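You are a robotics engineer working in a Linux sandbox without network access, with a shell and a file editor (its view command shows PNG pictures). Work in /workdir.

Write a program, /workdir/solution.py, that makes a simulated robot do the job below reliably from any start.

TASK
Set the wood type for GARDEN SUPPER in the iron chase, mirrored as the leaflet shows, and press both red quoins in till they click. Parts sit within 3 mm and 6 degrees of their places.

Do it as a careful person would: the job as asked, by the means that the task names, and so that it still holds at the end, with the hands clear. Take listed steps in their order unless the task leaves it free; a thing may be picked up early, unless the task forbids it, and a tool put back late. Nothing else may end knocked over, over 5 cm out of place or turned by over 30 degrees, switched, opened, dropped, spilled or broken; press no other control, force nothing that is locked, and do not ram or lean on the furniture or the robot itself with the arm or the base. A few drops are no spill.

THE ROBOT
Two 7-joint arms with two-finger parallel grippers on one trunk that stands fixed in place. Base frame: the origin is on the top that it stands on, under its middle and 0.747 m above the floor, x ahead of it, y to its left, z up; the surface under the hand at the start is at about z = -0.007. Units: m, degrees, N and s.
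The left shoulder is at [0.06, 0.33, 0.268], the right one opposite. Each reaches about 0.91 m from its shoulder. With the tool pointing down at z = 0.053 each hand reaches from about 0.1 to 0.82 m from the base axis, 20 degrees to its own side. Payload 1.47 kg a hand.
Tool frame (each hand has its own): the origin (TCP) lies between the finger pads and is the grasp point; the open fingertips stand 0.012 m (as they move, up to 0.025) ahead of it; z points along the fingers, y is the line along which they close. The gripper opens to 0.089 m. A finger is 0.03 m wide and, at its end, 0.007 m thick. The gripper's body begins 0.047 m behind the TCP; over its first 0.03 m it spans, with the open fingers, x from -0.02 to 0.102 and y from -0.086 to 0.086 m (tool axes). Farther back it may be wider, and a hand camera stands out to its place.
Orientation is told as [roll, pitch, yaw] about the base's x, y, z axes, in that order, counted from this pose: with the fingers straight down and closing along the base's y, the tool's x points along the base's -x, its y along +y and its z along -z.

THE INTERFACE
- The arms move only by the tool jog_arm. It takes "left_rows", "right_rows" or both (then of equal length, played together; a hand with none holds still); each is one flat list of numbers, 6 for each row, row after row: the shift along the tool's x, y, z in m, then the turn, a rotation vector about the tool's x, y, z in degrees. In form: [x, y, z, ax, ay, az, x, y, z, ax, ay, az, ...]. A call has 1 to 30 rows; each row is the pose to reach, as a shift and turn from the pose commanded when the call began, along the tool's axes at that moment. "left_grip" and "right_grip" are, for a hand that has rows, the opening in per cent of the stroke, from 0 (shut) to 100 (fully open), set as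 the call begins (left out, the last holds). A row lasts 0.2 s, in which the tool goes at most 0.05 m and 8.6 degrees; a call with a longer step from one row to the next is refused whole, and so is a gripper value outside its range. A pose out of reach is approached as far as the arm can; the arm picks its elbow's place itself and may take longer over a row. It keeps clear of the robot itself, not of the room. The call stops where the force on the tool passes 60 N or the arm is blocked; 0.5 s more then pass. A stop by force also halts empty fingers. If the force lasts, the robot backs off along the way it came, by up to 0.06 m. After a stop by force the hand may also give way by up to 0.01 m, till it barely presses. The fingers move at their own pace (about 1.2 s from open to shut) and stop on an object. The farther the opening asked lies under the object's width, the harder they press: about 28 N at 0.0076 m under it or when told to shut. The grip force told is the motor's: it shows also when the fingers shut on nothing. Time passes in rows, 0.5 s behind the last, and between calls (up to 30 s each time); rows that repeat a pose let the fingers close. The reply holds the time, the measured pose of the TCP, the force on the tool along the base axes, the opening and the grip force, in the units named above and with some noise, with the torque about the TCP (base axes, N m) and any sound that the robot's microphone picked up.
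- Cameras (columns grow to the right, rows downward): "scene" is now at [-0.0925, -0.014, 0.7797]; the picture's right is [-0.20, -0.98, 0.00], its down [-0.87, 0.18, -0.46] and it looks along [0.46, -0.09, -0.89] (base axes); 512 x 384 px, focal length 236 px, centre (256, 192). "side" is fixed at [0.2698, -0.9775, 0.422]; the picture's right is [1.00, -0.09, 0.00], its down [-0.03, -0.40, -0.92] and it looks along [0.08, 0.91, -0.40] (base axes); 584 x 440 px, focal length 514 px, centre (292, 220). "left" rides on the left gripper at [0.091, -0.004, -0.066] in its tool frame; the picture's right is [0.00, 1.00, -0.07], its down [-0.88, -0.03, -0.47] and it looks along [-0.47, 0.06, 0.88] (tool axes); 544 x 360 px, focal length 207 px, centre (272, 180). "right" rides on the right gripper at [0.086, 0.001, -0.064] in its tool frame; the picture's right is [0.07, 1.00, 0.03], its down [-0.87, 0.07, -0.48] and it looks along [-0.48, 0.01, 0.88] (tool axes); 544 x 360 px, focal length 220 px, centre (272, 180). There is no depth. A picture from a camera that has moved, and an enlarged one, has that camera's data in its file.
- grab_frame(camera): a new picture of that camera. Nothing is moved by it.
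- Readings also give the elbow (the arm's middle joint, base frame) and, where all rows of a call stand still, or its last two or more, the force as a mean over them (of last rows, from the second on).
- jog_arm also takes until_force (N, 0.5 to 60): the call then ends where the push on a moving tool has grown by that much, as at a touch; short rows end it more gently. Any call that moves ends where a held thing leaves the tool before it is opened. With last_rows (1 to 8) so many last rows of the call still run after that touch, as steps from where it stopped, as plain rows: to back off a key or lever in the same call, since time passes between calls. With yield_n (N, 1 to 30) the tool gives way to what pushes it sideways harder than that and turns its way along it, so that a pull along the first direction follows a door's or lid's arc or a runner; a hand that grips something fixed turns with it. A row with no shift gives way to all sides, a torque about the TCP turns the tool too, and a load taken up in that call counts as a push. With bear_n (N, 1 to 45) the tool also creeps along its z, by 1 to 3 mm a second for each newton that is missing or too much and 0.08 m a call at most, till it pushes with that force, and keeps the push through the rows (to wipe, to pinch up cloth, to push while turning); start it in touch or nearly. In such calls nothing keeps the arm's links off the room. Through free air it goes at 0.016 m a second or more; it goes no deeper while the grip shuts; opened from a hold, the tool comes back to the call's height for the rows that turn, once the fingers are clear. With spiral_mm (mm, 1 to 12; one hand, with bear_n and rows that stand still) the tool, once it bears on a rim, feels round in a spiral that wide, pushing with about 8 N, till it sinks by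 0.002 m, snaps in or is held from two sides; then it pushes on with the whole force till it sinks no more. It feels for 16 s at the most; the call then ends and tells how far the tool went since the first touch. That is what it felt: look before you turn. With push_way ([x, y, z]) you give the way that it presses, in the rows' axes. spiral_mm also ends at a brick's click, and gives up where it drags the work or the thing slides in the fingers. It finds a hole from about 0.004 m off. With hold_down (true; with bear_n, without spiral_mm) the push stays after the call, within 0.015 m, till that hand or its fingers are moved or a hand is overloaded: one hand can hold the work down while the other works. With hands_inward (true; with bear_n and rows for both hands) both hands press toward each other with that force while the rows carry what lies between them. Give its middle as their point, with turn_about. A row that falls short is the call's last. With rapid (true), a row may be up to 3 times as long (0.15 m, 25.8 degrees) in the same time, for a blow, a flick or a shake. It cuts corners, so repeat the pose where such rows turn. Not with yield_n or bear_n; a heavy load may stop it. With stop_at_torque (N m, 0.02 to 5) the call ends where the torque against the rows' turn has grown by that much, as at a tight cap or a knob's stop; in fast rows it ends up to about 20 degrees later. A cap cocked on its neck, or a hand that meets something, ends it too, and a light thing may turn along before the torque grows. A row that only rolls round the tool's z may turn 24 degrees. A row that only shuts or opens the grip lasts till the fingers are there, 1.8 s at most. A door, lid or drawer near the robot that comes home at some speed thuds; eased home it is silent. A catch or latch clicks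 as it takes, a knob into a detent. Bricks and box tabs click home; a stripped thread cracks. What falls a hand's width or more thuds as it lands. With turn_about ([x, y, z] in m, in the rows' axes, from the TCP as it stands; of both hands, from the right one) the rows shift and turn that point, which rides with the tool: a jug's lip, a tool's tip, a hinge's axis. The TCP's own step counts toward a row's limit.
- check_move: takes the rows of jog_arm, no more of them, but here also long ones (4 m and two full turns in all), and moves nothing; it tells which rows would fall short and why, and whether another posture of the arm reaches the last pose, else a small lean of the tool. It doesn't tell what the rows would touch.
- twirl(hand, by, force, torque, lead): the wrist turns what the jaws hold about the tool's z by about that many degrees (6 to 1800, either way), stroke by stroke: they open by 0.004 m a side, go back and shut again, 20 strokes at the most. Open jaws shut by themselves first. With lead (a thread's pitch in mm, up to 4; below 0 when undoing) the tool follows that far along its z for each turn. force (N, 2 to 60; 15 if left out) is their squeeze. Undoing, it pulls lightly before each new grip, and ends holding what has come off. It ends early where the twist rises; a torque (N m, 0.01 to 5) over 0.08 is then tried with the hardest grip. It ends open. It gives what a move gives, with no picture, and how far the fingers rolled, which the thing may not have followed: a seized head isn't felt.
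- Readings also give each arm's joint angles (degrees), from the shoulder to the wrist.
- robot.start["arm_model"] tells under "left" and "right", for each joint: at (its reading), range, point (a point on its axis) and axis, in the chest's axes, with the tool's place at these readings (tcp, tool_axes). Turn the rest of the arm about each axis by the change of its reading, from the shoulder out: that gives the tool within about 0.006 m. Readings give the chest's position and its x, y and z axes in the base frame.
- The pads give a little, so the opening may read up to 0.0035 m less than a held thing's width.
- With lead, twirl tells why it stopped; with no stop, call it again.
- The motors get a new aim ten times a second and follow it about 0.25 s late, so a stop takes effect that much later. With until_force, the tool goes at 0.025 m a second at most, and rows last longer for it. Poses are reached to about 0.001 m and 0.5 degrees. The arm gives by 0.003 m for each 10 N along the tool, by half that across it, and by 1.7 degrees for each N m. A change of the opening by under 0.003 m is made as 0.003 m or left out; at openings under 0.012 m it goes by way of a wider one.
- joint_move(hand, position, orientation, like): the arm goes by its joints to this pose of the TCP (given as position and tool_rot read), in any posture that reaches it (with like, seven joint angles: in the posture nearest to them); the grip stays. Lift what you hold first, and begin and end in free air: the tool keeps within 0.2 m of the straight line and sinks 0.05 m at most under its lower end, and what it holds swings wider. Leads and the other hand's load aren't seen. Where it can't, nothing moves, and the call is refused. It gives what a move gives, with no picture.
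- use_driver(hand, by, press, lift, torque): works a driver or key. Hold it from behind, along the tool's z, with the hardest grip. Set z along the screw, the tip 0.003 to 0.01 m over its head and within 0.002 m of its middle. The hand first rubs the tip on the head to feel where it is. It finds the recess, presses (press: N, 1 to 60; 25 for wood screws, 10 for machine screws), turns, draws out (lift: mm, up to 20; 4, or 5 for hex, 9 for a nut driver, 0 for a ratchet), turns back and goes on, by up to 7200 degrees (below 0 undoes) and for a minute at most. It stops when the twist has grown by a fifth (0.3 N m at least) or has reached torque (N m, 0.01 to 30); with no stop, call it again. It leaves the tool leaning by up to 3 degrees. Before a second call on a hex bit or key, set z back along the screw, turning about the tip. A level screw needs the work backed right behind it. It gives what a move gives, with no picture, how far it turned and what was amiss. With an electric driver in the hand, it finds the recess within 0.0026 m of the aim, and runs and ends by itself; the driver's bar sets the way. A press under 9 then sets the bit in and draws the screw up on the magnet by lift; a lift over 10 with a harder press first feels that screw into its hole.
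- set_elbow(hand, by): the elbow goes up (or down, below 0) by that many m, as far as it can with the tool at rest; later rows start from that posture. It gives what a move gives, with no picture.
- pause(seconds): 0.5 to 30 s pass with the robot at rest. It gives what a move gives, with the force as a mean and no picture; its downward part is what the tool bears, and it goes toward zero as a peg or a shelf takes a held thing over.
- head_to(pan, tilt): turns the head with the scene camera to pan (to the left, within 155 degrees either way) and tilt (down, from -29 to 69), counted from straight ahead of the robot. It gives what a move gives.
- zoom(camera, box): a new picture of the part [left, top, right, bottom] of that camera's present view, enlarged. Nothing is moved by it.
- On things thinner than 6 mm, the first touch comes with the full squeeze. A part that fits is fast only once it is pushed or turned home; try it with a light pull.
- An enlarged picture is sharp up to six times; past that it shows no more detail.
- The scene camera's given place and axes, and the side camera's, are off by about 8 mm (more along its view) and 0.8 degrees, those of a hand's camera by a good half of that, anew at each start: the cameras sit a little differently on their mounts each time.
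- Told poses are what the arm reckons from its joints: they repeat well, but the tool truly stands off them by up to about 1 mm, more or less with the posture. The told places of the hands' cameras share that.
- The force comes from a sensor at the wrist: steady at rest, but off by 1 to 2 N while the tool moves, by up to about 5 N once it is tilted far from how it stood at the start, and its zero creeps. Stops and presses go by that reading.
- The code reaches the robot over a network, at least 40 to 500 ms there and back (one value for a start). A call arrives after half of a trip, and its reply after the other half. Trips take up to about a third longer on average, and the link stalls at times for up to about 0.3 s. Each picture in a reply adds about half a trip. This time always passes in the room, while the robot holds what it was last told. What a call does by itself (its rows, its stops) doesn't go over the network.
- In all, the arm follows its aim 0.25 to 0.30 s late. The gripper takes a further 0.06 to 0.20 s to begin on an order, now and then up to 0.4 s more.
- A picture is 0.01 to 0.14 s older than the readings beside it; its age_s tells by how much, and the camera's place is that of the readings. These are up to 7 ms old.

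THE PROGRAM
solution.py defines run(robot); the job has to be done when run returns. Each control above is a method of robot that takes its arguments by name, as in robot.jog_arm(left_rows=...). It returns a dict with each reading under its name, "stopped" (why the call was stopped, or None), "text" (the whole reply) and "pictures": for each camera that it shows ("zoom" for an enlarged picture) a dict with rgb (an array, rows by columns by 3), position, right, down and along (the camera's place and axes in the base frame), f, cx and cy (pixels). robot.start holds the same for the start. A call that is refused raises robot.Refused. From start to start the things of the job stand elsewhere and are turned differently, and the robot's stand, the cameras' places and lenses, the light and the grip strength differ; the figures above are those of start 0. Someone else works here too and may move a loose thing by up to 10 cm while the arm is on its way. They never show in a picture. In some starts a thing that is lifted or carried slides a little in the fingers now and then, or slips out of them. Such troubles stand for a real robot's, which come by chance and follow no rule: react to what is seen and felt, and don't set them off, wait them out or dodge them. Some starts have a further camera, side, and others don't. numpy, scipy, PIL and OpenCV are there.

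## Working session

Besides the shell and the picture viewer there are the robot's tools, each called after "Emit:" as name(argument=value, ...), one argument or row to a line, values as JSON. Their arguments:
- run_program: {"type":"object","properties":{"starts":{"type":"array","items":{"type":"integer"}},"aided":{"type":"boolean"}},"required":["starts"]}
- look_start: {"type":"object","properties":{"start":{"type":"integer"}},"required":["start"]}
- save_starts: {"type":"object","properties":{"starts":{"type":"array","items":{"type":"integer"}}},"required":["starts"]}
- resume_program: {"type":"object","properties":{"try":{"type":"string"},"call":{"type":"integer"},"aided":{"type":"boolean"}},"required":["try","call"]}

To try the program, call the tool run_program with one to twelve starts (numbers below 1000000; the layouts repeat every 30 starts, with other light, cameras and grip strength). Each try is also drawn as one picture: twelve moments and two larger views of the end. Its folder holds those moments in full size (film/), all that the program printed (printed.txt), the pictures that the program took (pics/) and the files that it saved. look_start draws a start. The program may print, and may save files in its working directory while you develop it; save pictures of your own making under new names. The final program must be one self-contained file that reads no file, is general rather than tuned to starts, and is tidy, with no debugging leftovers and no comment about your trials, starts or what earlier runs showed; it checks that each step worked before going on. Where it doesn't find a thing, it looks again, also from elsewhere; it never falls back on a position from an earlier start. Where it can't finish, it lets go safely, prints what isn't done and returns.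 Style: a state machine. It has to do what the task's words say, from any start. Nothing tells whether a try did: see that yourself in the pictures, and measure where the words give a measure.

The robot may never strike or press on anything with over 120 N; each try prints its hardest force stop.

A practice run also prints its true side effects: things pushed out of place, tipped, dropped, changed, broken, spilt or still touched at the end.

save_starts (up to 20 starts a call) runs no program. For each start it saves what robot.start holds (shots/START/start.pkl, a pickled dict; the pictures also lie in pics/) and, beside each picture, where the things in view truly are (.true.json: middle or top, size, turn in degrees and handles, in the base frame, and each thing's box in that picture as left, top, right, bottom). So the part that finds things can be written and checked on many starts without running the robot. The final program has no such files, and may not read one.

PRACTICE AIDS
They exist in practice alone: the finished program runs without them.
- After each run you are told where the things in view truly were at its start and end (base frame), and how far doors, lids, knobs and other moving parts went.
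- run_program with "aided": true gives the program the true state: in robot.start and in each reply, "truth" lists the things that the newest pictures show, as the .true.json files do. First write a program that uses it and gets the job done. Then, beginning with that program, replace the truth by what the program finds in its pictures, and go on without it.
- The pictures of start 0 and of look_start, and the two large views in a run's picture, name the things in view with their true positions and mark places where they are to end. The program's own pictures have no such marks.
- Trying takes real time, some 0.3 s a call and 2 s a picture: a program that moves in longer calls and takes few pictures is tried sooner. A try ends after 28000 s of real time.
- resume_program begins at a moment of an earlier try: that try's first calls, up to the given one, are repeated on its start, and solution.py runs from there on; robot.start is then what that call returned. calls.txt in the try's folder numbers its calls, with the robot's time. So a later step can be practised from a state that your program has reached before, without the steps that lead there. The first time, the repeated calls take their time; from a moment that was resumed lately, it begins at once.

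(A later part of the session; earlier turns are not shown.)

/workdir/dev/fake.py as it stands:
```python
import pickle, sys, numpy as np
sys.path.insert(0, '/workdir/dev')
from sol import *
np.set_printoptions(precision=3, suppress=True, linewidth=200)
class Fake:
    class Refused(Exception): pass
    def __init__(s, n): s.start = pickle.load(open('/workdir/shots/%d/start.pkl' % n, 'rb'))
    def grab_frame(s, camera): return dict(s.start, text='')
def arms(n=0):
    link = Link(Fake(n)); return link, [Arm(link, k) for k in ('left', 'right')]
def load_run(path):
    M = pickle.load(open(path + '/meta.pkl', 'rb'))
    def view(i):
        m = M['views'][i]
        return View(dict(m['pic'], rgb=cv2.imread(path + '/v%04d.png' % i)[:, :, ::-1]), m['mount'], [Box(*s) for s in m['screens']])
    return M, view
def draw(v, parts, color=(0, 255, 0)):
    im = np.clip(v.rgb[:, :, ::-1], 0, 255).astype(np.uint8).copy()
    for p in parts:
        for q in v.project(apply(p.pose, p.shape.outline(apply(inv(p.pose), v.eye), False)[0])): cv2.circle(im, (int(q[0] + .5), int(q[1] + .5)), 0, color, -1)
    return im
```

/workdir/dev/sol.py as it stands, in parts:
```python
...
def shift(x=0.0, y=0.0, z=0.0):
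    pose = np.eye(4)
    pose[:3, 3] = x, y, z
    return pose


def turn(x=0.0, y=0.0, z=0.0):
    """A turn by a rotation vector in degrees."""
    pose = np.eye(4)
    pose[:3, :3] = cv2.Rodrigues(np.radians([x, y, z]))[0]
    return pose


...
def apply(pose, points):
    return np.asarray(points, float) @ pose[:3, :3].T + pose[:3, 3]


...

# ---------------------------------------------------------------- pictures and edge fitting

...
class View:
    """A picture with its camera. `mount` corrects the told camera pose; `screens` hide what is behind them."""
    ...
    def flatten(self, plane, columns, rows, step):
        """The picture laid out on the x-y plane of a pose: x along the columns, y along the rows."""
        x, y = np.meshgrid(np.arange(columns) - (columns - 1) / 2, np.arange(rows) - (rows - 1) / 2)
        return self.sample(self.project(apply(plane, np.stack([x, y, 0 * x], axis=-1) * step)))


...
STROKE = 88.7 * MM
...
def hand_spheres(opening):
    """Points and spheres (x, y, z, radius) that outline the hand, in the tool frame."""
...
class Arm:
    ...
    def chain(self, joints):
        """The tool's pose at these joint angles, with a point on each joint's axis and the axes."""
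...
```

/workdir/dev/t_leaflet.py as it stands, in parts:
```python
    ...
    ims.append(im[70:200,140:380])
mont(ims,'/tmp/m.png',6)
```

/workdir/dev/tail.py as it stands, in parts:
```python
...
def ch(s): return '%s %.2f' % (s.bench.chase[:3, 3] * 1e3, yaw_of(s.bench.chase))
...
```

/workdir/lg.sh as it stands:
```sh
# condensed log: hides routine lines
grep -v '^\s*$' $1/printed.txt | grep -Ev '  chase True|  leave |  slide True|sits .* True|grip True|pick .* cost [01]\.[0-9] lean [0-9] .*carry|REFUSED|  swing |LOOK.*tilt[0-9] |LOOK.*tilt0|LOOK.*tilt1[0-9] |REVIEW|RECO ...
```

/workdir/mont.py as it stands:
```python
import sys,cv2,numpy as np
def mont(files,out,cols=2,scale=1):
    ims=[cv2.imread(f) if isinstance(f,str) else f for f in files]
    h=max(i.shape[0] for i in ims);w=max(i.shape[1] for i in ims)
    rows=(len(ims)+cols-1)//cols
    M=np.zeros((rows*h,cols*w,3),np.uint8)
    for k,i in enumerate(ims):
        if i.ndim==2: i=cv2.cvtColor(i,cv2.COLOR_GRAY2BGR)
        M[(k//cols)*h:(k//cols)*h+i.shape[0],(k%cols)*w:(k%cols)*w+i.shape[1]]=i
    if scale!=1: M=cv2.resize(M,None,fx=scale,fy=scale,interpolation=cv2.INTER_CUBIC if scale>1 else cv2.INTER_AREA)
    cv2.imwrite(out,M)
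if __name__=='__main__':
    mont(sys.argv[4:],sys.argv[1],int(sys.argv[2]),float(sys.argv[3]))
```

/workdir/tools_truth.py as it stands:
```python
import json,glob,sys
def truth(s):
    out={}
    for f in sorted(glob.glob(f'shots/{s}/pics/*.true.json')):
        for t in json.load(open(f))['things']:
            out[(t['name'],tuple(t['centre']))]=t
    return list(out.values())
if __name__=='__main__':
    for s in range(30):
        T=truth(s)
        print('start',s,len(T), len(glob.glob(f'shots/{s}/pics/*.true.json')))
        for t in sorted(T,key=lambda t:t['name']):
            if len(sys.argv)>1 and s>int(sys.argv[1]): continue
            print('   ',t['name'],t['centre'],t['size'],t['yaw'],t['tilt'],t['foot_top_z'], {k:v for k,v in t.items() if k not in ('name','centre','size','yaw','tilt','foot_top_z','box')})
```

```bash
cd /workdir; cat > /tmp/t.py <<'E'
import sys; sys.path.insert(0,'/workdir/dev'); sys.path.insert(0,'/workdir')
from fake import *
from tools_truth import truth
from mont import mont
ims=[]
for s in (2,4,6,14,17,18,21,25,28,29,20,10):
    T=truth(s); ch=[t for t in T if 'chase' in t['name']][0]
    c=np.array(ch['centre']); z=ch['foot_top_z'][0]
    st=Fake(s).start
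    v=View(st['pictures']['scene'])
    plane=shift(c[0]+.1,c[1]+.55,z)@turn(z=-90)@turn(x=180)
    im=np.clip(v.flatten(plane,300,350,.002)[:,:,::-1],0,255).astype(np.uint8).copy()
    for y in (.4,.5,.6,.7,.8): cv2.line(im,(int(150-(y-.55)/.002),0),(int(150-(y-.55)/.002),350),(0,255,0),1)
    cv2.putText(im,str(s),(5,20),0,.7,(255,0,0),2)
    ims.append(im)
mont(ims,'/tmp/m.png',6,1)
link,A=arms(2)
for q in ([ -33.9,16.4,0.1,120.2,31.9,54.2,-124.9],[-30.6,24.6,0.2,104.1,20.3,69.5,-139.7]):
    p,pts,_=A[0].chain(np.array(q)); sp=hand_spheres(STROKE); w=apply(p,sp[:,:3]); print(p[:3,3], p[:3,2],(w[:,2]-sp[:,3]).min(), w[(w[:,2]-sp[:,3]).argmin()], (w[:,1]+sp[:,3]).max(),(w[:,0]+sp[:,3]).max()); print(pts)
E
python3 /tmp/t.py
```

```text
[0.496 0.523 0.098] [ 0.157 -0.411 -0.898] 0.08055433840258691 [0.445 0.513 0.081] 0.6731154437718184 0.5762386199122461
[[0.06  0.33  0.268]
 [0.06  0.33  0.268]
 [0.128 0.376 0.549]
 [0.17  0.404 0.534]
 [0.413 0.566 0.339]
 [0.413 0.566 0.339]
 [0.473 0.585 0.233]]
[0.517 0.516 0.111] [-0.073 -0.421 -0.904] 0.09313739821703262 [0.569 0.516 0.093] 0.668392025481152 0.6148384918419669
[[0.06  0.33  0.268]
 [0.06  0.33  0.268]
 [0.165 0.392 0.534]
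 [0.206 0.416 0.513]
 [0.478 0.576 0.359]
 [0.478 0.576 0.359]
 [0.528 0.579 0.246]]
```

View /tmp/m.png

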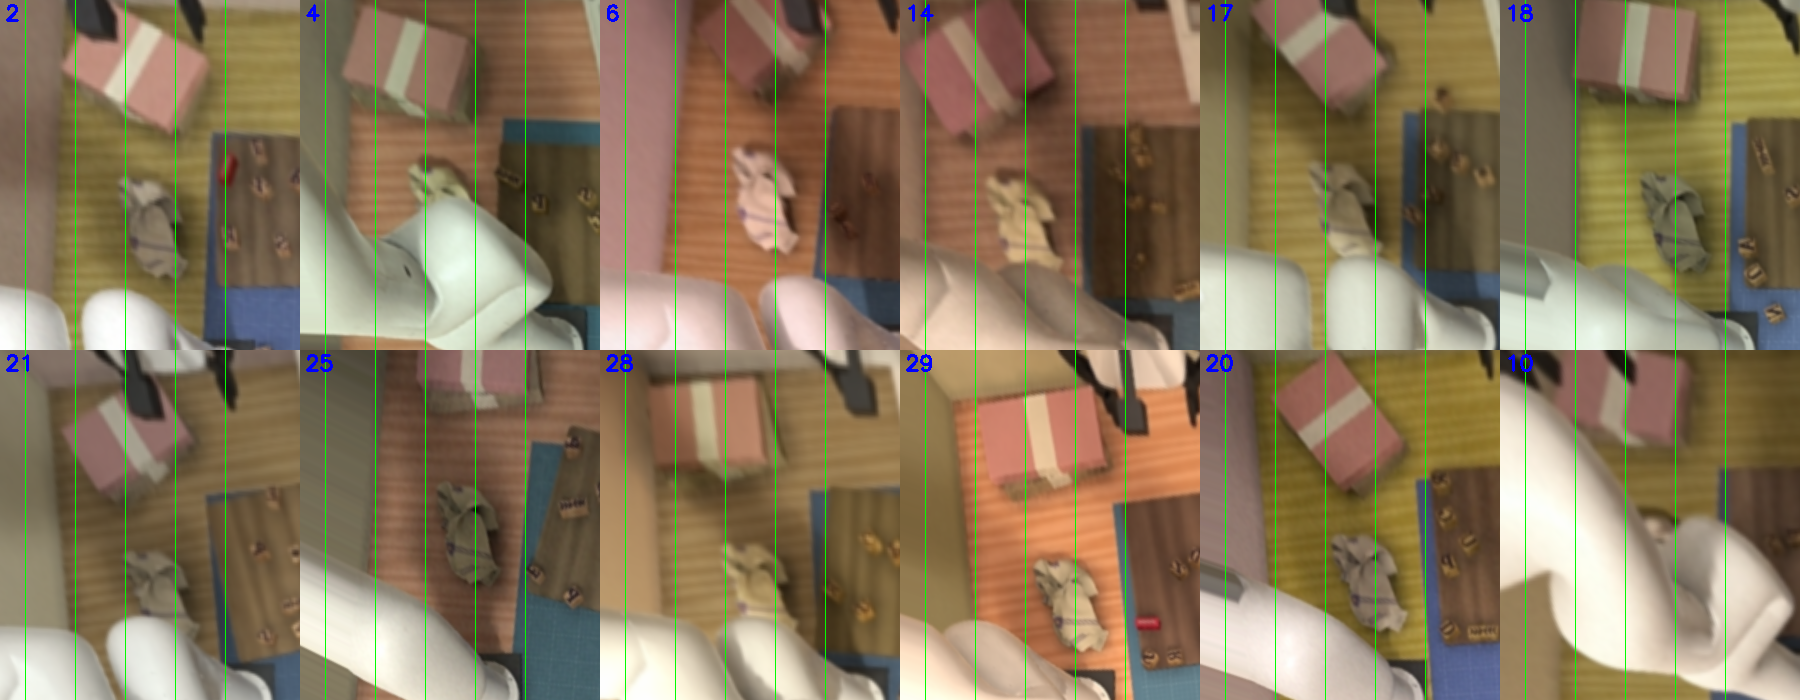

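```bash
cd /workdir; sh lg.sh runs/020_start13 170 | grep -v SHORT | awk '!/NOGO/ || c++<4' | head -50; grep SHORT runs/020_start13/printed.txt | head -3; grep '  push\|sits' runs/020_start13/printed.txt | tail -32 | cut -c1-150
```

```text
157|309   pick left cost 1.0 lean 13 open 7.0 w 29.5/29.6 -> carry
199|380   around [ 360.8 -211.2    3.8] ['quoin 1.00 [ 293 -279   ', 'strip 0.87 [ 390 -204   ', 'S 0.77 [ 498 -167    8] ', 'daisy 0.77 [ 100 -241   ']
270|517   pick right cost 1.8 lean 30 open 7.0 w 29.5/29.6 -> put_aside
292|555   STOP joint_move stopped (right hand): the held thing left the tool; the commanded pose is now the measured one
292|555   NOGO right [337.3   0.   77.8] [ 64.    0.3   5.7 143.6   0.4  36.   72.3] [ 50.    7.    0.  136.2  -0.   36.8 -48.5]
300|564   around [199.5  40.8   9.8] ['quoin 1.00 [166 -48   7]', 'strip 0.84 [261  -4   7]', 'A 0.75 [462 178   5] yaw', 'R 0.73 [220 249  10] yaw']
308|586   tumbled [199.5  40.8   9.8] daisy 0.88 [190  53   5] yaw-23 tilt90 err[-0.6  0.4  0.8] y-0 T90
308|586 LOOK daisy (row 3, place 2) -> daisy 0.88 [190  53   5] yaw-23 tilt90 err[-0.6  0.4  0.8] y-0 T90
314|602   pick right cost 2.5 lean 30 open 4.5 w 29.5/29.6 -> put_aside
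329|627   NOGO right [209.  -51.  119.1] [  75.    -7.    16.7  173.5 -143.9   47.8  173. ] [ 61.9 -20.1   0.  156.6  -0.   43.5 -88.1]
332|627   NOGO right [218.   -6.3 119.1] [  75.    -7.    16.7  173.5 -143.9   47.8  173. ] [  64.   -11.     0.   148.4   -0.    42.6 -116. ]
335|627   NOGO right [172.9 -30.2  83.2] [  75.    -7.    16.7  173.5 -143.9   47.8  173. ] [  53.8   -8.7    0.   155.4   43.7   46.  -130.8]
361|627   around [160.2  40.1   7.6] []
396|651   tumbled [160.2  40.1   7.6] daisy 0.84 [161  40   5] yaw149 tilt1 err[-0.4 -0.2  1.5] y-1 T0
435|724   pick left cost 0.9 lean 14 open 7.0 w 19.7/19.8 -> carry
519|875   pick right cost 1.5 lean 30 open 7.0 w 19.7/19.8 -> put_aside
581|977   pick left cost 1.4 lean 30 open 7.0 w 29.5/29.6 -> put_aside
682|1152   sits E False 0.86 [-2.2  2.5  0.8] [-0.4  2.5  0.2]
682|1152   sits P False 0.91 [-2.1  2.5  0.5] [-0.5  0.4  0.1]
682|1152   sits U False 0.85 [-1.9  2.4  0.3] [-0.7 -2.1  0. ]
709|1198   sits R False 0.86 [-1.2  3.3  0.8] [-0.8 -0.1  0.3]
709|1198   sits E False 0.62 [-2.6  1.  -2.5] [ 0.3  2.8 -0.2]
709|1198   sits P False 0.92 [-1.8  3.5  0.5] [-0.4  1.1  0.1]
709|1198   sits P False 0.89 [-1.2  3.4  0.5] [-0.4 -2.9  0.1]
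709|1198   sits U False 0.22 [-0.6 -0.4  5.4] [-3.9  1.3 -0.4]
709|1198   sits S False 0.85 [-0.9  3.3  0.6] [-0.5  1.  -0. ]
736|1246   sits R False 0.86 [-1.3  3.6  0.5] [-0.8 -0.3  0.3]
736|1246   sits E False 0.51 [-1.6  0.6 -2.3] [-1.5 -2.4  0.9]
736|1246   sits P False 0.85 [-2.   2.2 -0. ] [-7.3  0.7  0.3]
736|1246   sits P False 0.81 [-1.6  2.2  0.5] [-5.9 -1.8 -0.9]
736|1246   sits U False 0.23 [-0.6 -0.1  4.9] [-2.8  1.6 -0.5]
736|1246   sits S False 0.85 [-0.9  3.8  0.4] [-0.6  0.6  0.1]
Stopped: R (row 5, place 1) can't be pushed home
Not done: strip (row 6, place 1) is not in its place; quoin (row 7, place 1) is not in its place; quoin (row 7, place 2) is not in its place; quoin (row 7, place 1) has n
real 1319 cpu 158 set 17
327|627   SHORT check_move right hand would fall short: row 2 (row 2: joint 5, 7 at its end (1 is at the shoulder); short by 0.04 m and 0.0 degrees; another posture of the arm reaches the last pose
328|627   SHORT check_move right hand would fall short: row 2 (row 2: joint 5, 7 at its end (1 is at the shoulder); short by 0.04 m and 0.0 degrees; another posture of the arm reaches the last pose
329|627   SHORT check_move right hand would fall short: row 2 (row 2: joint 5, 7 at its end (1 is at the shoulder); short by 0.04 m and 0.0 degrees; another posture of the arm reaches the last pose
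549|920   sits E True 0.84 [-0.3 -3.   0. ] [ 0.   0.  -0.3]
571|958   sits P True 0.85 [ 0.1 -3.5  0. ] [0.  0.  0.2]
611|1027   sits P True 0.83 [-0.3 -2.6  0. ] [ 0.   0.  -0.7]
632|1068   sits U True 0.85 [-1.5 -3.7  0. ] [0.  0.  0.3]
655|1108   sits S True 0.86 [-2.2 -3.7  0. ] [0.  0.  0.3]
663|1122   push None [-22.4   7. ][-0.5  0. ] [-16.7   7. ][0.2 0. ] [-12.8   7.4][-0.6  0.6]* 1.9
670|1134   push None [-22.1   7.4][-0.1  0.2] [-17.2   7.1][-0.2  0. ] [-12.8   7.5][-1.5  1. ]* 1.9
677|1146   push None [-22.7   6.8][-0.1  0. ] [-16.9   7. ][-0.1  0.3] [-12.3   7.1][-1.   0.4]* 1.9
682|1152   sits R True 0.85 [-1.3  2.3  0.8] [-0.7 -0.8  0.1]
682|1152   sits E False 0.86 [-2.2  2.5  0.8] [-0.4  2.5  0.2]
682|1152   sits P False 0.91 [-2.1  2.5  0.5] [-0.5  0.4  0.1]
682|1152   sits P True 0.90 [-1.2  2.3  0.6] [-0.6 -3.1  0.1]
682|1152   sits U False 0.85 [-1.9  2.4  0.3] [-0.7 -2.1  0. ]
682|1152   sits S True 0.85 [-1.   2.3  0.6] [-0.6  0.6 -0.1]
690|1168   push None [-22.3   7.4][-0.1  0.4] [-16.6   7.1][-0.4  0.3] [-11.6   7.9][-1.4  0.8]* 1.9
697|1180   push None [-22.4   6.8][-0.4 -0.1] [-16.7   6.9][-0.8  0.3] [-11.6   7.1][-1.2  0.7]* 1.9
704|1192   push None [-22.5   7. ][0.8 0.4] [-16.9   6.9][-0.2  0.2] [-11.3   6.8][-1.6  0.8]* 1.9
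709|1198   sits R False 0.86 [-1.2  3.3  0.8] [-0.8 -0.1  0.3]
709|1198   sits E False 0.62 [-2.6  1.  -2.5] [ 0.3  2.8 -0.2]
709|1198   sits P False 0.92 [-1.8  3.5  0.5] [-0.4  1.1  0.1]
709|1198   sits P False 0.89 [-1.2  3.4  0.5] [-0.4 -2.9  0.1]
709|1198   sits U False 0.22 [-0.6 -0.4  5.4] [-3.9  1.3 -0.4]
709|1198   sits S False 0.85 [-0.9  3.3  0.6] [-0.5  1.  -0. ]
717|1215   push None [-21.9   8.1][0.2 0.7]* [-16.4   8.1][-0.7 -0.1] [-11.4   8.3][-1.9  1.1]* 2.9
724|1227   push None [-22.5   8.4][0.4 0.6]* [-16.9   8. ][-0.3  0.3] [-11.5   8.3][-1.8  0.6]* 2.9
731|1240   push None [-22.6   8.6][0.2 0.8]* [-16.7   8.4][-0.1  0.2] [-10.9   8.8][-1.8  0.6]* 2.9
736|1246   sits R False 0.86 [-1.3  3.6  0.5] [-0.8 -0.3  0.3]
736|1246   sits E False 0.51 [-1.6  0.6 -2.3] [-1.5 -2.4  0.9]
736|1246   sits P False 0.85 [-2.   2.2 -0. ] [-7.3  0.7  0.3]
736|1246   sits P False 0.81 [-1.6  2.2  0.5] [-5.9 -1.8 -0.9]
736|1246   sits U False 0.23 [-0.6 -0.1  4.9] [-2.8  1.6 -0.5]
736|1246   sits S False 0.85 [-0.9  3.8  0.4] [-0.6  0.6  0.1]
```

```bash
cd /workdir; for s in 13 2 5 15 16 27; do echo "== $s"; grep '  push\|  chase' runs/020_start$s/printed.txt | awk '{ if ($0 ~ /push/) {if (last!="") print last; print; p=1; last=""} else { if (p) {print; p=0; last=""} else last=$0 } }' | cut -c1-120; done | head -120
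```

```text
== 13
213|414   chase True [323.    5.3   3.5] -81.49 share 1.00
229|445   push None [-32.9   7.2][0.4 0.8] [-10.    7.6][0.3 0.1] [-4.4  7.2][-1.4  1.2]* 1.7
252|480   chase True [323.8   4.8   3.7] -81.58 share 1.00
463|774   chase True [323.6   5.8   3.5] -81.56 share 0.96
479|806   push None [-33.7   7. ][0.1 0.2] [-10.1   6.8][0.3 0.2] [-3.8  6.3][-1.9  0.6]* 1.2
502|843   chase True [324.    6.1   3. ] -81.65 share 0.94
647|1094   chase True [324.1   6.9   3.4] -81.91 share 1.00
663|1122   push None [-22.4   7. ][-0.5  0. ] [-16.7   7. ][0.2 0. ] [-12.8   7.4][-0.6  0.6]* 1.9
670|1134   push None [-22.1   7.4][-0.1  0.2] [-17.2   7.1][-0.2  0. ] [-12.8   7.5][-1.5  1. ]* 1.9
677|1146   push None [-22.7   6.8][-0.1  0. ] [-16.9   7. ][-0.1  0.3] [-12.3   7.1][-1.   0.4]* 1.9
690|1168   push None [-22.3   7.4][-0.1  0.4] [-16.6   7.1][-0.4  0.3] [-11.6   7.9][-1.4  0.8]* 1.9
697|1180   push None [-22.4   6.8][-0.4 -0.1] [-16.7   6.9][-0.8  0.3] [-11.6   7.1][-1.2  0.7]* 1.9
704|1192   push None [-22.5   7. ][0.8 0.4] [-16.9   6.9][-0.2  0.2] [-11.3   6.8][-1.6  0.8]* 1.9
717|1215   push None [-21.9   8.1][0.2 0.7]* [-16.4   8.1][-0.7 -0.1] [-11.4   8.3][-1.9  1.1]* 2.9
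724|1227   push None [-22.5   8.4][0.4 0.6]* [-16.9   8. ][-0.3  0.3] [-11.5   8.3][-1.8  0.6]* 2.9
731|1240   push None [-22.6   8.6][0.2 0.8]* [-16.7   8.4][-0.1  0.2] [-10.9   8.8][-1.8  0.6]* 2.9
== 2
201|354   chase True [371.9 -65.8   8.4] -85.10 share 1.00
217|386   push None [-32.7   7. ][0.2 0.7] [-10.2   6.8][0.4 0.4] [-5.3  6.5][-1.7  0.6]* 1.2
241|436   chase True [372.  -65.9   8.5] -85.12 share 1.00
328|592   chase True [372.3 -65.5   8.1] -84.95 share 1.00
344|624   push None [-33.4   7.4][0.4 0.6] [-10.5   7. ][0.2 0.7] [-6.2  6.9][-1.4  1.4]* 1.2
364|652   chase True [372.1 -66.    8.7] -85.12 share 0.97
497|877   chase True [372.1 -66.4   8.3] -85.13 share 0.97
513|906   push None [-22.4   7.2][-0.4  0.1] [-16.8   6.9][-0.3  0.1] [-13.4   7. ][-2.1  0.5]* 1.6
520|918   push None [-23.1   6.6][-0.4  0.1] [-17.1   6.8][-0.4  0.4] [-13.8   7. ][-1.7  0.5]* 1.6
527|930   push None [-22.9   6.9][-0.1  0.2] [-16.8   6.9][-0.5  0.3] [-13.3   6.9][-2.   0.9]* 1.6
597|1077   chase True [372.2 -65.3   8.2] -84.93 share 0.95
613|1107   push None [-28.6  11.6][0.1 0.7]* [-10.1  11.4][-0.3  0.2] [-5.6 12.9][-1.4  3.7]* 1.2
651|1163   chase True [371.9 -66.    8.7] -85.11 share 1.00
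== 5
213|402   chase True [316.9  17.4   2. ] -99.80 share 1.00
229|435   push None [-32.9   7.2][0.2 0.3] [-10.3   6.5][0.1 0.1] [-5.2  7.2][-1.7  0. ]* 1.2
251|473   chase True [316.6  17.1   1.7] -99.84 share 1.00
345|663   chase True [317.3  17.4   2.6] -99.84 share 1.00
361|697   push None [-33.8   6.9][-0.1 -0.2] [-10.6   6.5][-0.1 -0.2] [-4.5  6.7][-1.8 -0.2]* 1.2
381|730   chase True [316.9  16.9   2.1] -99.86 share 0.97
565|1093   chase True [317.2  17.5   2. ] -99.86 share 1.00
581|1123   push None [-23.3   6.6][-0.7 -0.3] [-17.4   6.7][-0.7 -0.3] [-13.3   7.5][-2.2  0.4]* 1.2
588|1135   push None [-22.6   7.2][-0.7 -0.3] [-17.    7.3][-1.  -0.2] [-13.2   7.4][-2.3  0.3]* 1.2
595|1148   push None [-22.3   7.5][-0.7 -0.2] [-16.9   7.3][-0.8 -0.2] [-13.    7.4][-2.4  0.4]* 1.2
632|1221   chase True [317.   17.5   2.1] -99.83 share 0.92
648|1254   push None [-27.   10.5][-0.7  0.1]* [-9.6 11.4][-1.7  2.2] [-2.1 11.7][-1.8  1.3]* 2.8
667|1285   chase True [317.   17.1   2.5] -99.89 share 0.99
== 15
249|502   chase True [283.  -52.1   1.1] -100.12 share 0.98
265|536   push None [-33.1   7.1][-0.2 -0.2] [-10.6   6.6][-0.3 -0.3] [-4.8  6.7][-2.3 -0.7]* 1.9
278|562   push None [-33.4   7.4][-0.2 -0.2] [-10.3   7. ][-0.1 -0.2] [-4.7  6.5][-1.7  0.1]* 1.9
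298|591   chase True [282.9 -52.    1.3] -100.09 share 1.00
387|763   chase True [283.  -52.2   1. ] -100.10 share 0.99
403|797   push None [-33.3   7.1][ 0.3 -0.7] [-10.4   7.1][-0.1 -0.7] [-4.1  6.6][-1.8 -0.6]* 2.4
427|840   chase True [282.9 -52.2   1.2] -100.07 share 0.98
541|1051   chase True [282.5 -51.2   0.7] -99.93 share 0.98
557|1082   push None [-22.4   7.7][ 0.3 -1.4] [-17.    7.2][ 0.3 -1.3] [-12.8   7.1][-1.2 -1.2]* 1.1
564|1094   push None [-22.9   7.2][ 0.4 -1.3] [-16.3   7.3][ 0.  -1.5] [-13.    7.2][-1.8 -0.7]* 1.1
571|1106   push None [-22.5   6.9][ 0.2 -1.6] [-16.7   7.4][-0.1 -1.7] [-13.    7.4][-1.6 -0.8]* 1.1
591|1145   chase True [283.2 -51.7   0.8] -99.77 share 0.85
607|1176   push None [-27.3   9.8][0.3 0.1]* [-10.2   9.8][-0.  -0.4] [-6.1 10.8][-0.5  1.7]* 1.9
630|1216   chase True [282.9 -51.3   0.5] -100.08 share 0.98
== 16
256|465   chase True [321.5  90.2   1. ] -96.55 share 1.00
272|496   push None [-33.2   6.8][0.4 0.2] [-10.2   6.7][ 0.  -0.2] [-4.7  6.6][-1.7 -0.4]* 1.2
293|532   chase True [321.2  90.7   1.1] -96.57 share 0.93
374|671   chase True [321.6  90.7   1.1] -96.53 share 0.95
390|702   push None [-33.3   6.7][-0.2 -0.4] [-10.1   7. ][-0.5 -0.4] [-4.5  6.8][-2.2  0. ]* 1.5
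413|747   chase True [321.5  90.3   0.9] -96.59 share 1.00
577|1022   chase True [321.6  90.2   1.1] -96.57 share 0.99
593|1051   push None [-22.    6.5][ 0.1 -0.7] [-16.9   6.9][-0.1 -0.3] [-13.2   7.2][-1.6  0. ]* 1.2
600|1062   push None [-22.4   6.7][ 0.1 -0.3] [-16.6   6.9][ 0.  -0.4] [-13.3   7.8][-1.5  0.5]* 1.2
607|1073   push None [-22.1   7. ][ 0.4 -0.5] [-16.9   6.6][ 0.3 -0.6] [-13.4   6.6][-1.2 -0.2]* 1.2
628|1120   chase True [321.9  90.3   1.1] -96.52 share 0.91
644|1150   push None [-28.1   9.7][0.2 0.2]* [-10.5   9.9][-0.  -0.5] [-5.7 10.8][-1.   2.3]* 0.9
668|1191   chase True [321.7  90.1   1. ] -96.63 share 0.89
== 27
228|464   chase True [ 273.7 -100.3    5.6] -98.15 share 0.99
244|498   push None [-33.5   6.5][0.  0.7] [-10.4   6.6][-0.4  0.6] [-4.2  6.5][-2.1  0.7]* 2.9
257|523   push None [-33.5   6.4][0.3 0.6] [-10.5   7.5][-0.1  0.7] [-4.1  7. ][-2.2  0.8]* 1.9
278|556   chase True [ 274.  -100.3    5.7] -98.15 share 0.95
349|700   chase True [ 273.8 -100.2    5.9] -98.16 share 0.98
365|734   push None [-34.4   7.2][-0.2  1.1] [-10.7   6.9][-0.3  0.7] [-4.3  6.7][-2.   1.8]* 1.2
385|766   chase True [ 273.4 -100.6    5.7] -98.16 share 1.00
514|1008   chase True [ 273.6 -100.5    5.8] -98.06 share 0.91
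530|1038   push None [-21.8   6.6][-0.2 -0.4] [-17.1   6.6][-0.2 -0.5] [-13.6   7. ][-1.6  0. ]* 2.4
537|1051   push None [-22.5   7.3][0.8 0. ]* [-17.1   7.2][-0.2 -0.6] [-13.6   7.6][-1.7  0.3]* 2.4
544|1064   push None [-22.7   7.1][ 0.5 -0.1] [-17.1   6.7][-0.3 -0.5] [-13.8   7.2][-1.9  0.3]* 2.4
567|1110   chase True [ 274.  -100.3    5.8] -98.17 share 0.97
583|1142   push None [-27.5   9.6][0.2 1.8]* [-9.5  9.4][-0.2  1.2] [-6.2  9.7][-2.5  5.1]* 1.6
605|1186   chase True [ 273.7 -100.3    5.7] -98.22 share 1.00
```

```bash
cd /workdir; for d in runs/01[5-9]* runs/020*; do grep -B2 -A2 'left the tool' $d/printed.txt | grep -v 'REFUSED\|swing\|^--\|LOOK' | cut -c1-105 | sed "s|^|$(basename $d) |"; done | head -70
```

```text
018_start0 491|971   pick left cost 1.0 lean 0 open 7.0 w 31.3/31.4 -> carry
018_start0 492|974   STOP joint_move stopped (left hand): the held thing left the tool; the commanded pose is now th
018_start0 492|974   NOGO left [ 309.5 -104.3   77.2] [ 39.4  -3.1   4.1 144.7   0.5  38.5  33.6] [ 60.1  18.1   0. 
018_start0 539|1068   sits U True 0.82 [-1.4 -3.3  0. ] [ 0.   0.  -0.6]
018_start0 549|1087   STOP jog_arm stopped in row 4 (left hand): the held thing left the tool; the commanded pose is
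018_start0 549|1087   RECOVER
018_start0 908|1796   PUT_ASIDE
018_start0 934|1844   STOP jog_arm stopped in row 3 (right hand): the held thing left the tool; the commanded pose i
018_start0 934|1844   RECOVER
018_start0 946|1868   STOP jog_arm stopped in row 4 (right hand): the held thing left the tool; the commanded pose i
018_start0 946|1868   RECOVER
018_start1 990|1812   pick right cost 0.7 lean 11 open 7.0 w 53.2/53.1 -> carry
018_start1 992|1815   STOP joint_move stopped (right hand): the held thing left the tool; the commanded pose is now 
018_start1 992|1815   NOGO right [283.7 -61.8  74.6] [  33.1   -6.6    3.1  151.5   -1.7   37.5 -108.2] [  50.2   -6
020_start13 290|552   pick right cost 0.9 lean 0 open 7.0 w 19.7/19.8 -> carry
020_start13 292|555   STOP joint_move stopped (right hand): the held thing left the tool; the commanded pose is now t
020_start13 292|555   NOGO right [337.3   0.   77.8] [ 64.    0.3   5.7 143.6   0.4  36.   72.3] [ 50.    7.    0.  1
020_start5 129|253   pick left cost 0.9 lean 0 open 7.0 w 29.2/29.3 -> carry
020_start5 130|257   STOP joint_move stopped (left hand): the held thing left the tool; the commanded pose is now th
020_start5 130|257   NOGO left [363.6 -10.8  73.6] [ 27.1   3.5  -1.1 139.6   0.3  37.   27.7] [ 48.3  11.6   0.  13
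020_start5 443|841   pick left cost 1.0 lean 0 open 7.0 w 29.2/29.3 -> carry
020_start5 445|844   STOP joint_move stopped (left hand): the held thing left the tool; the commanded pose is now th
020_start5 445|844   NOGO left [287.3  -0.2  75.5] [ -0.6 -23.1  25.8 163.9  15.9  38.2 139.2] [ 55.5   2.5   0.  14
```

```bash
cd /workdir; for s in 2 5 15 16 27; do echo == $s; awk '/LOOK strip \(row 6/{p=1} p' runs/020_start$s/printed.txt | awk '/REVIEW/{exit} 1' | grep -v 'REFUSED\|swing\|SHORT\|STOP joint\|NOGO\|around\|chase True\|pick' | cut -c1-125; done | head -110
```

```text
== 2
548|976 LOOK strip (row 6, place 1) -> None
578|1030 LOOK strip (row 6, place 1) -> None
587|1055 LOOK strip (row 6, place 1) -> strip 0.87 [ 368 -304   11] yaw84 tilt0 err[ 0.5 -0.6 -0.9] y-0 T0
596|1077   grip True score 1.00 1 [-0.6  0.2  0.4] [ 0.  -0.1  0. ] tip 6.9 at -1 0 err[ 0.7 -0.5 -0.7] y0 T0
599|1083   slide True [ -1.  -17.    9.8] [ 1.4 -0.3  0.5]
601|1086   leave [  0.7 -17.    4.5] [ 0.7 -0.3  1.3]
605|1092   sits strip True 0.75 [ -0.3 -16.6   0. ] [ 0.   0.  -0.6]
613|1107   push None [-28.6  11.6][0.1 0.7]* [-10.1  11.4][-0.3  0.2] [-5.6 12.9][-1.4  3.7]* 1.2
618|1113   sits strip True 0.80 [-0.4  1.4 -0.1] [ 1.2 -0.1 -0.1]
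623|1119 LOOK quoin (row 7, place 1) -> quoin 0.93 [466 312  17] yaw161 tilt0
629|1131   PUT_ASIDE
641|1146 LOOK quoin (row 7, place 1) -> quoin 1.00 [420 219  17] yaw150 tilt0
650|1163   grip True score 0.99 1 [ 0.6 -0.1 -0.2] [0.1 0.2 0.3] tip 14.1 at 1 0
655|1170   leave [0.4 0.1 2.3] [-0.3 -1.2  1.1]
659|1175   sits quoin True 0.79 [-0.1  1.3 -0. ] [ 0.   0.  -0.2]
659|1175   PRESS_QUOIN
664|1188   HEARD heard: snap
671|1198 LOOK quoin (row 7, place 2) -> quoin 1.00 [ 468 -180   11] yaw-4 tilt0
681|1220   grip True score 0.95 1 [0.5 0.  0.7] [-0.1  1.7 -0.2] tip 14.5 at 0 2
686|1227   leave [-0.6 -0.3  2. ] [ 0.7 -2.   2.2]
690|1232   sits quoin True 0.91 [-0.5  1.3 -0. ] [ 0.   0.  -0.1]
690|1232   PRESS_QUOIN
700|1256   HEARD heard: snap
== 5
604|1160 LOOK strip (row 6, place 1) -> strip 0.54 [ 370 -214    6] yaw99 tilt3
622|1203 LOOK strip (row 6, place 1) -> strip 0.90 [ 320 -227    5] yaw96 tilt0 err[ 0.7 -0.5 -0.5] y0 T0
631|1221   grip True score 0.90 1 [ 0.  -0.2  0.3] [ 0.1 -0.3  0.2] tip 5.9 at 0 0 err[-0.1  0.4 -0.4] y-0 T0
634|1228   slide True [ -0.9 -15.4   9.4] [-1.  -0.3 -0.3]
636|1231   leave [  0.8 -15.4   4.8] [-1.6 -0.7 -0.6]
640|1237   sits strip True 0.99 [  0.6 -15.2   0. ] [ 0.   0.  -0.1]
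648|1254   push None [-27.   10.5][-0.7  0.1]* [-9.6 11.4][-1.7  2.2] [-2.1 11.7][-1.8  1.3]* 2.8
653|1262   sits strip True 0.62 [0.9 0.5 0.2] [-2.1 -0.4  1.5]
657|1267 LOOK quoin (row 7, place 1) -> quoin 0.76 [ 414 -370   12] yaw94 tilt0
666|1285   grip True score 0.91 1 [ 1.1 -0.1  0.7] [-0.1  1.7  0.1] tip 13.7 at 1 2
671|1293   leave [-0.9  0.8  1.1] [-1.4 -3.1  0.5]
675|1299   sits quoin True 0.91 [-1.3  2.3  0. ] [ 0.  0. -0.]
675|1299   PRESS_QUOIN
681|1314   HEARD heard: snap
688|1346 LOOK quoin (row 7, place 2) -> None
698|1381 LOOK quoin (row 7, place 2) -> quoin 0.74 [ 208 -360   11] yaw23 tilt0
713|1416   grip True score 0.96 16 [ 0.2 -0.1  1.8] [-0.  -0.3  0.3] tip 15.2 at 0 0
717|1424   HEARD heard: snap
718|1425   leave [ 0.1 -0.9  0. ] [ 0.6 -0.1 -0.3]
722|1430   sits quoin True 0.94 [-0.2 -0.6  0. ] [ 0.   0.  -0.1]
== 15
581|1128 LOOK strip (row 6, place 1) -> strip 0.92 [ 346 -304    5] yaw101 tilt0 err[-0.4  0.2 -0.2] y1 T0
590|1145   grip True score 1.00 1 [0.2 0.1 0.7] [ 0.1 -0.1  0.2] tip 5.8 at 0 0 err[-0.5 -0.6 -0.5] y-0 T0
593|1152   slide True [ -0.8 -15.6   8.6] [ 1.1  0.3 -0.5]
595|1155   leave [  0.5 -15.    4.6] [ 0.3  0.2 -0.4]
599|1161   sits strip True 0.84 [  0.2 -15.    0. ] [ 0.   0.  -0.5]
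607|1176   push None [-27.3   9.8][0.3 0.1]* [-10.2   9.8][-0.  -0.4] [-6.1 10.8][-0.5  1.7]* 1.9
612|1183   sits strip True 0.85 [0.5 1.3 0.6] [ 0.9  0.2 -0.3]
616|1188 LOOK quoin (row 7, place 1) -> quoin 0.88 [ 134 -141    3] yaw77 tilt0
629|1216   grip True score 0.98 1 [-0.2  0.   1.5] [0.3 2.  0.4] tip 13.9 at -0 2
633|1224   HEARD heard: snap
634|1225   leave [ 0.1  0.1 -0.6] [-1.   0.5 -1.7]
638|1230   sits quoin True 1.00 [0.1 0.5 0. ] [0.  0.  0.4]
647|1256 LOOK quoin (row 7, place 2) -> quoin 0.88 [ 207 -361   10] yaw10 tilt0
653|1273   PUT_ASIDE
665|1291 LOOK quoin (row 7, place 2) -> quoin 0.89 [ 420 -420   10] yaw0 tilt0
674|1310   grip True score 0.97 1 [0.8 0.1 0.5] [0.4 2.1 0.5] tip 12.8 at 1 2
679|1318   leave [-0.8  1.2  1.7] [ 1.2 -0.4  2.3]
683|1323   sits quoin True 0.71 [-0.6  3.   0. ] [0.  0.  0.2]
683|1323   PRESS_QUOIN
689|1342   HEARD heard: snap
== 16
618|1100 LOOK strip (row 6, place 1) -> strip 0.99 [ 328 -220    4] yaw89 tilt0 err[ 0.4 -0.2 -0.7] y1 T0
627|1120   grip True score 0.96 1 [-0.7  0.4  0.1] [-0.1 -0.2 -0. ] tip 5.6 at -1 0 err[ 0.9 -0.6 -0.6] y0 T0
630|1127   slide True [ -0.9 -15.4   9.4] [ 0.7  0.2 -0.8]
632|1130   leave [  0.7 -15.7   4.9] [ 0.1  0.2 -0.6]
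636|1135   sits strip True 0.84 [  0.4 -15.8   0. ] [ 0.   0.  -0.1]
644|1150   push None [-28.1   9.7][0.2 0.2]* [-10.5   9.9][-0.  -0.5] [-5.7 10.8][-1.   2.3]* 0.9
650|1160   sits strip True 0.93 [-0.7  0.9 -0.2] [1.9 0.2 0.1]
655|1170 LOOK quoin (row 7, place 1) -> quoin 0.72 [ 297 -317    7] yaw89 tilt9
667|1191   grip True score 0.88 1 [-0.8 -0.2  0.5] [ 1.5 -2.3 -0.7] tip 12.6 at -1 3
672|1198   leave [-0.4 -0.4  1.4] [ 1.6 -0.8  1.1]
676|1203   sits quoin True 0.84 [-0.2 -1.1  0. ] [ 0.   0.  -0.3]
676|1203   PRESS_QUOIN
682|1218   HEARD heard: snap
687|1223 LOOK quoin (row 7, place 2) -> quoin 0.74 [ 141 -241    3] yaw39 tilt0
693|1239   PUT_ASIDE
706|1257 LOOK quoin (row 7, place 2) -> quoin 0.90 [ 360 -101    9] yaw31 tilt0
715|1274   grip True score 1.00 1 [ 0.5  0.1 -0.1] [0.6 2.3 0.6] tip 12.3 at 1 2
720|1282   leave [-0.3 -0.7  2.4] [ 1.9 -1.1  2.4]
724|1286   sits quoin True 0.67 [-0.3  1.6  0. ] [0.  0.  0.7]
724|1286   PRESS_QUOIN
729|1303   HEARD heard: snap
== 27
555|1083 LOOK strip (row 6, place 1) -> strip 0.82 [ 313 -348    9] yaw87 tilt0 err[0.2 0.2 0.4] y0 T0
566|1110   grip True score 0.97 1 [-0.7 -0.2  0.7] [-0.2  0.2  0.1] tip 5.9 at -1 0 err[ 0.1 -0.3  0.2] y0 T0
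569|1117   slide True [ -1.2 -15.4   9.3] [1.2 0.3 1. ]
571|1120   leave [  0.1 -14.6   4.2] [ 0.4 -0.4  1.7]
575|1125   sits strip True 0.84 [ -0.9 -16.   -0. ] [0.  0.  0.1]
583|1142   push None [-27.5   9.6][0.2 1.8]* [-9.5  9.4][-0.2  1.2] [-6.2  9.7][-2.5  5.1]* 1.6
588|1154   sits strip True 1.00 [-0.2  1.5 -0.5] [1.4 0.2 0. ]
594|1166 LOOK quoin (row 7, place 1) -> quoin 0.93 [ 211 -506   12] yaw92 tilt13
604|1186   grip True score 1.00 1 [ 1.3  0.2 -0.8] [0.3 2.9 0.1] tip 11.5 at 1 3
608|1194   HEARD heard: snap
609|1195   leave [ 0.1 -0.6  0.4] [0.6 0.1 1.6]
613|1200   sits quoin True 0.99 [0.  0.6 0. ] [0. 0. 0.]
618|1208 LOOK quoin (row 7, place 2) -> quoin 0.88 [468 137  14] yaw177 tilt0
627|1227   grip True score 0.96 1 [ 0.8 -0.3  0.1] [0.7 1.7 0.3] tip 12.5 at 1 2
630|1233   lower True [0.  0.6 4. ] [ 0.3 -0.8  4. ] [ 0.6 -2.3 -1.2]
631|1235   HEARD heard: snap
632|1236   leave [ 0.6 -1.2  1.1] [-0.  -2.8 -0.9]
636|1242   sits quoin True 0.93 [-0.1  0.3  0. ] [0.  0.  0.1]
```

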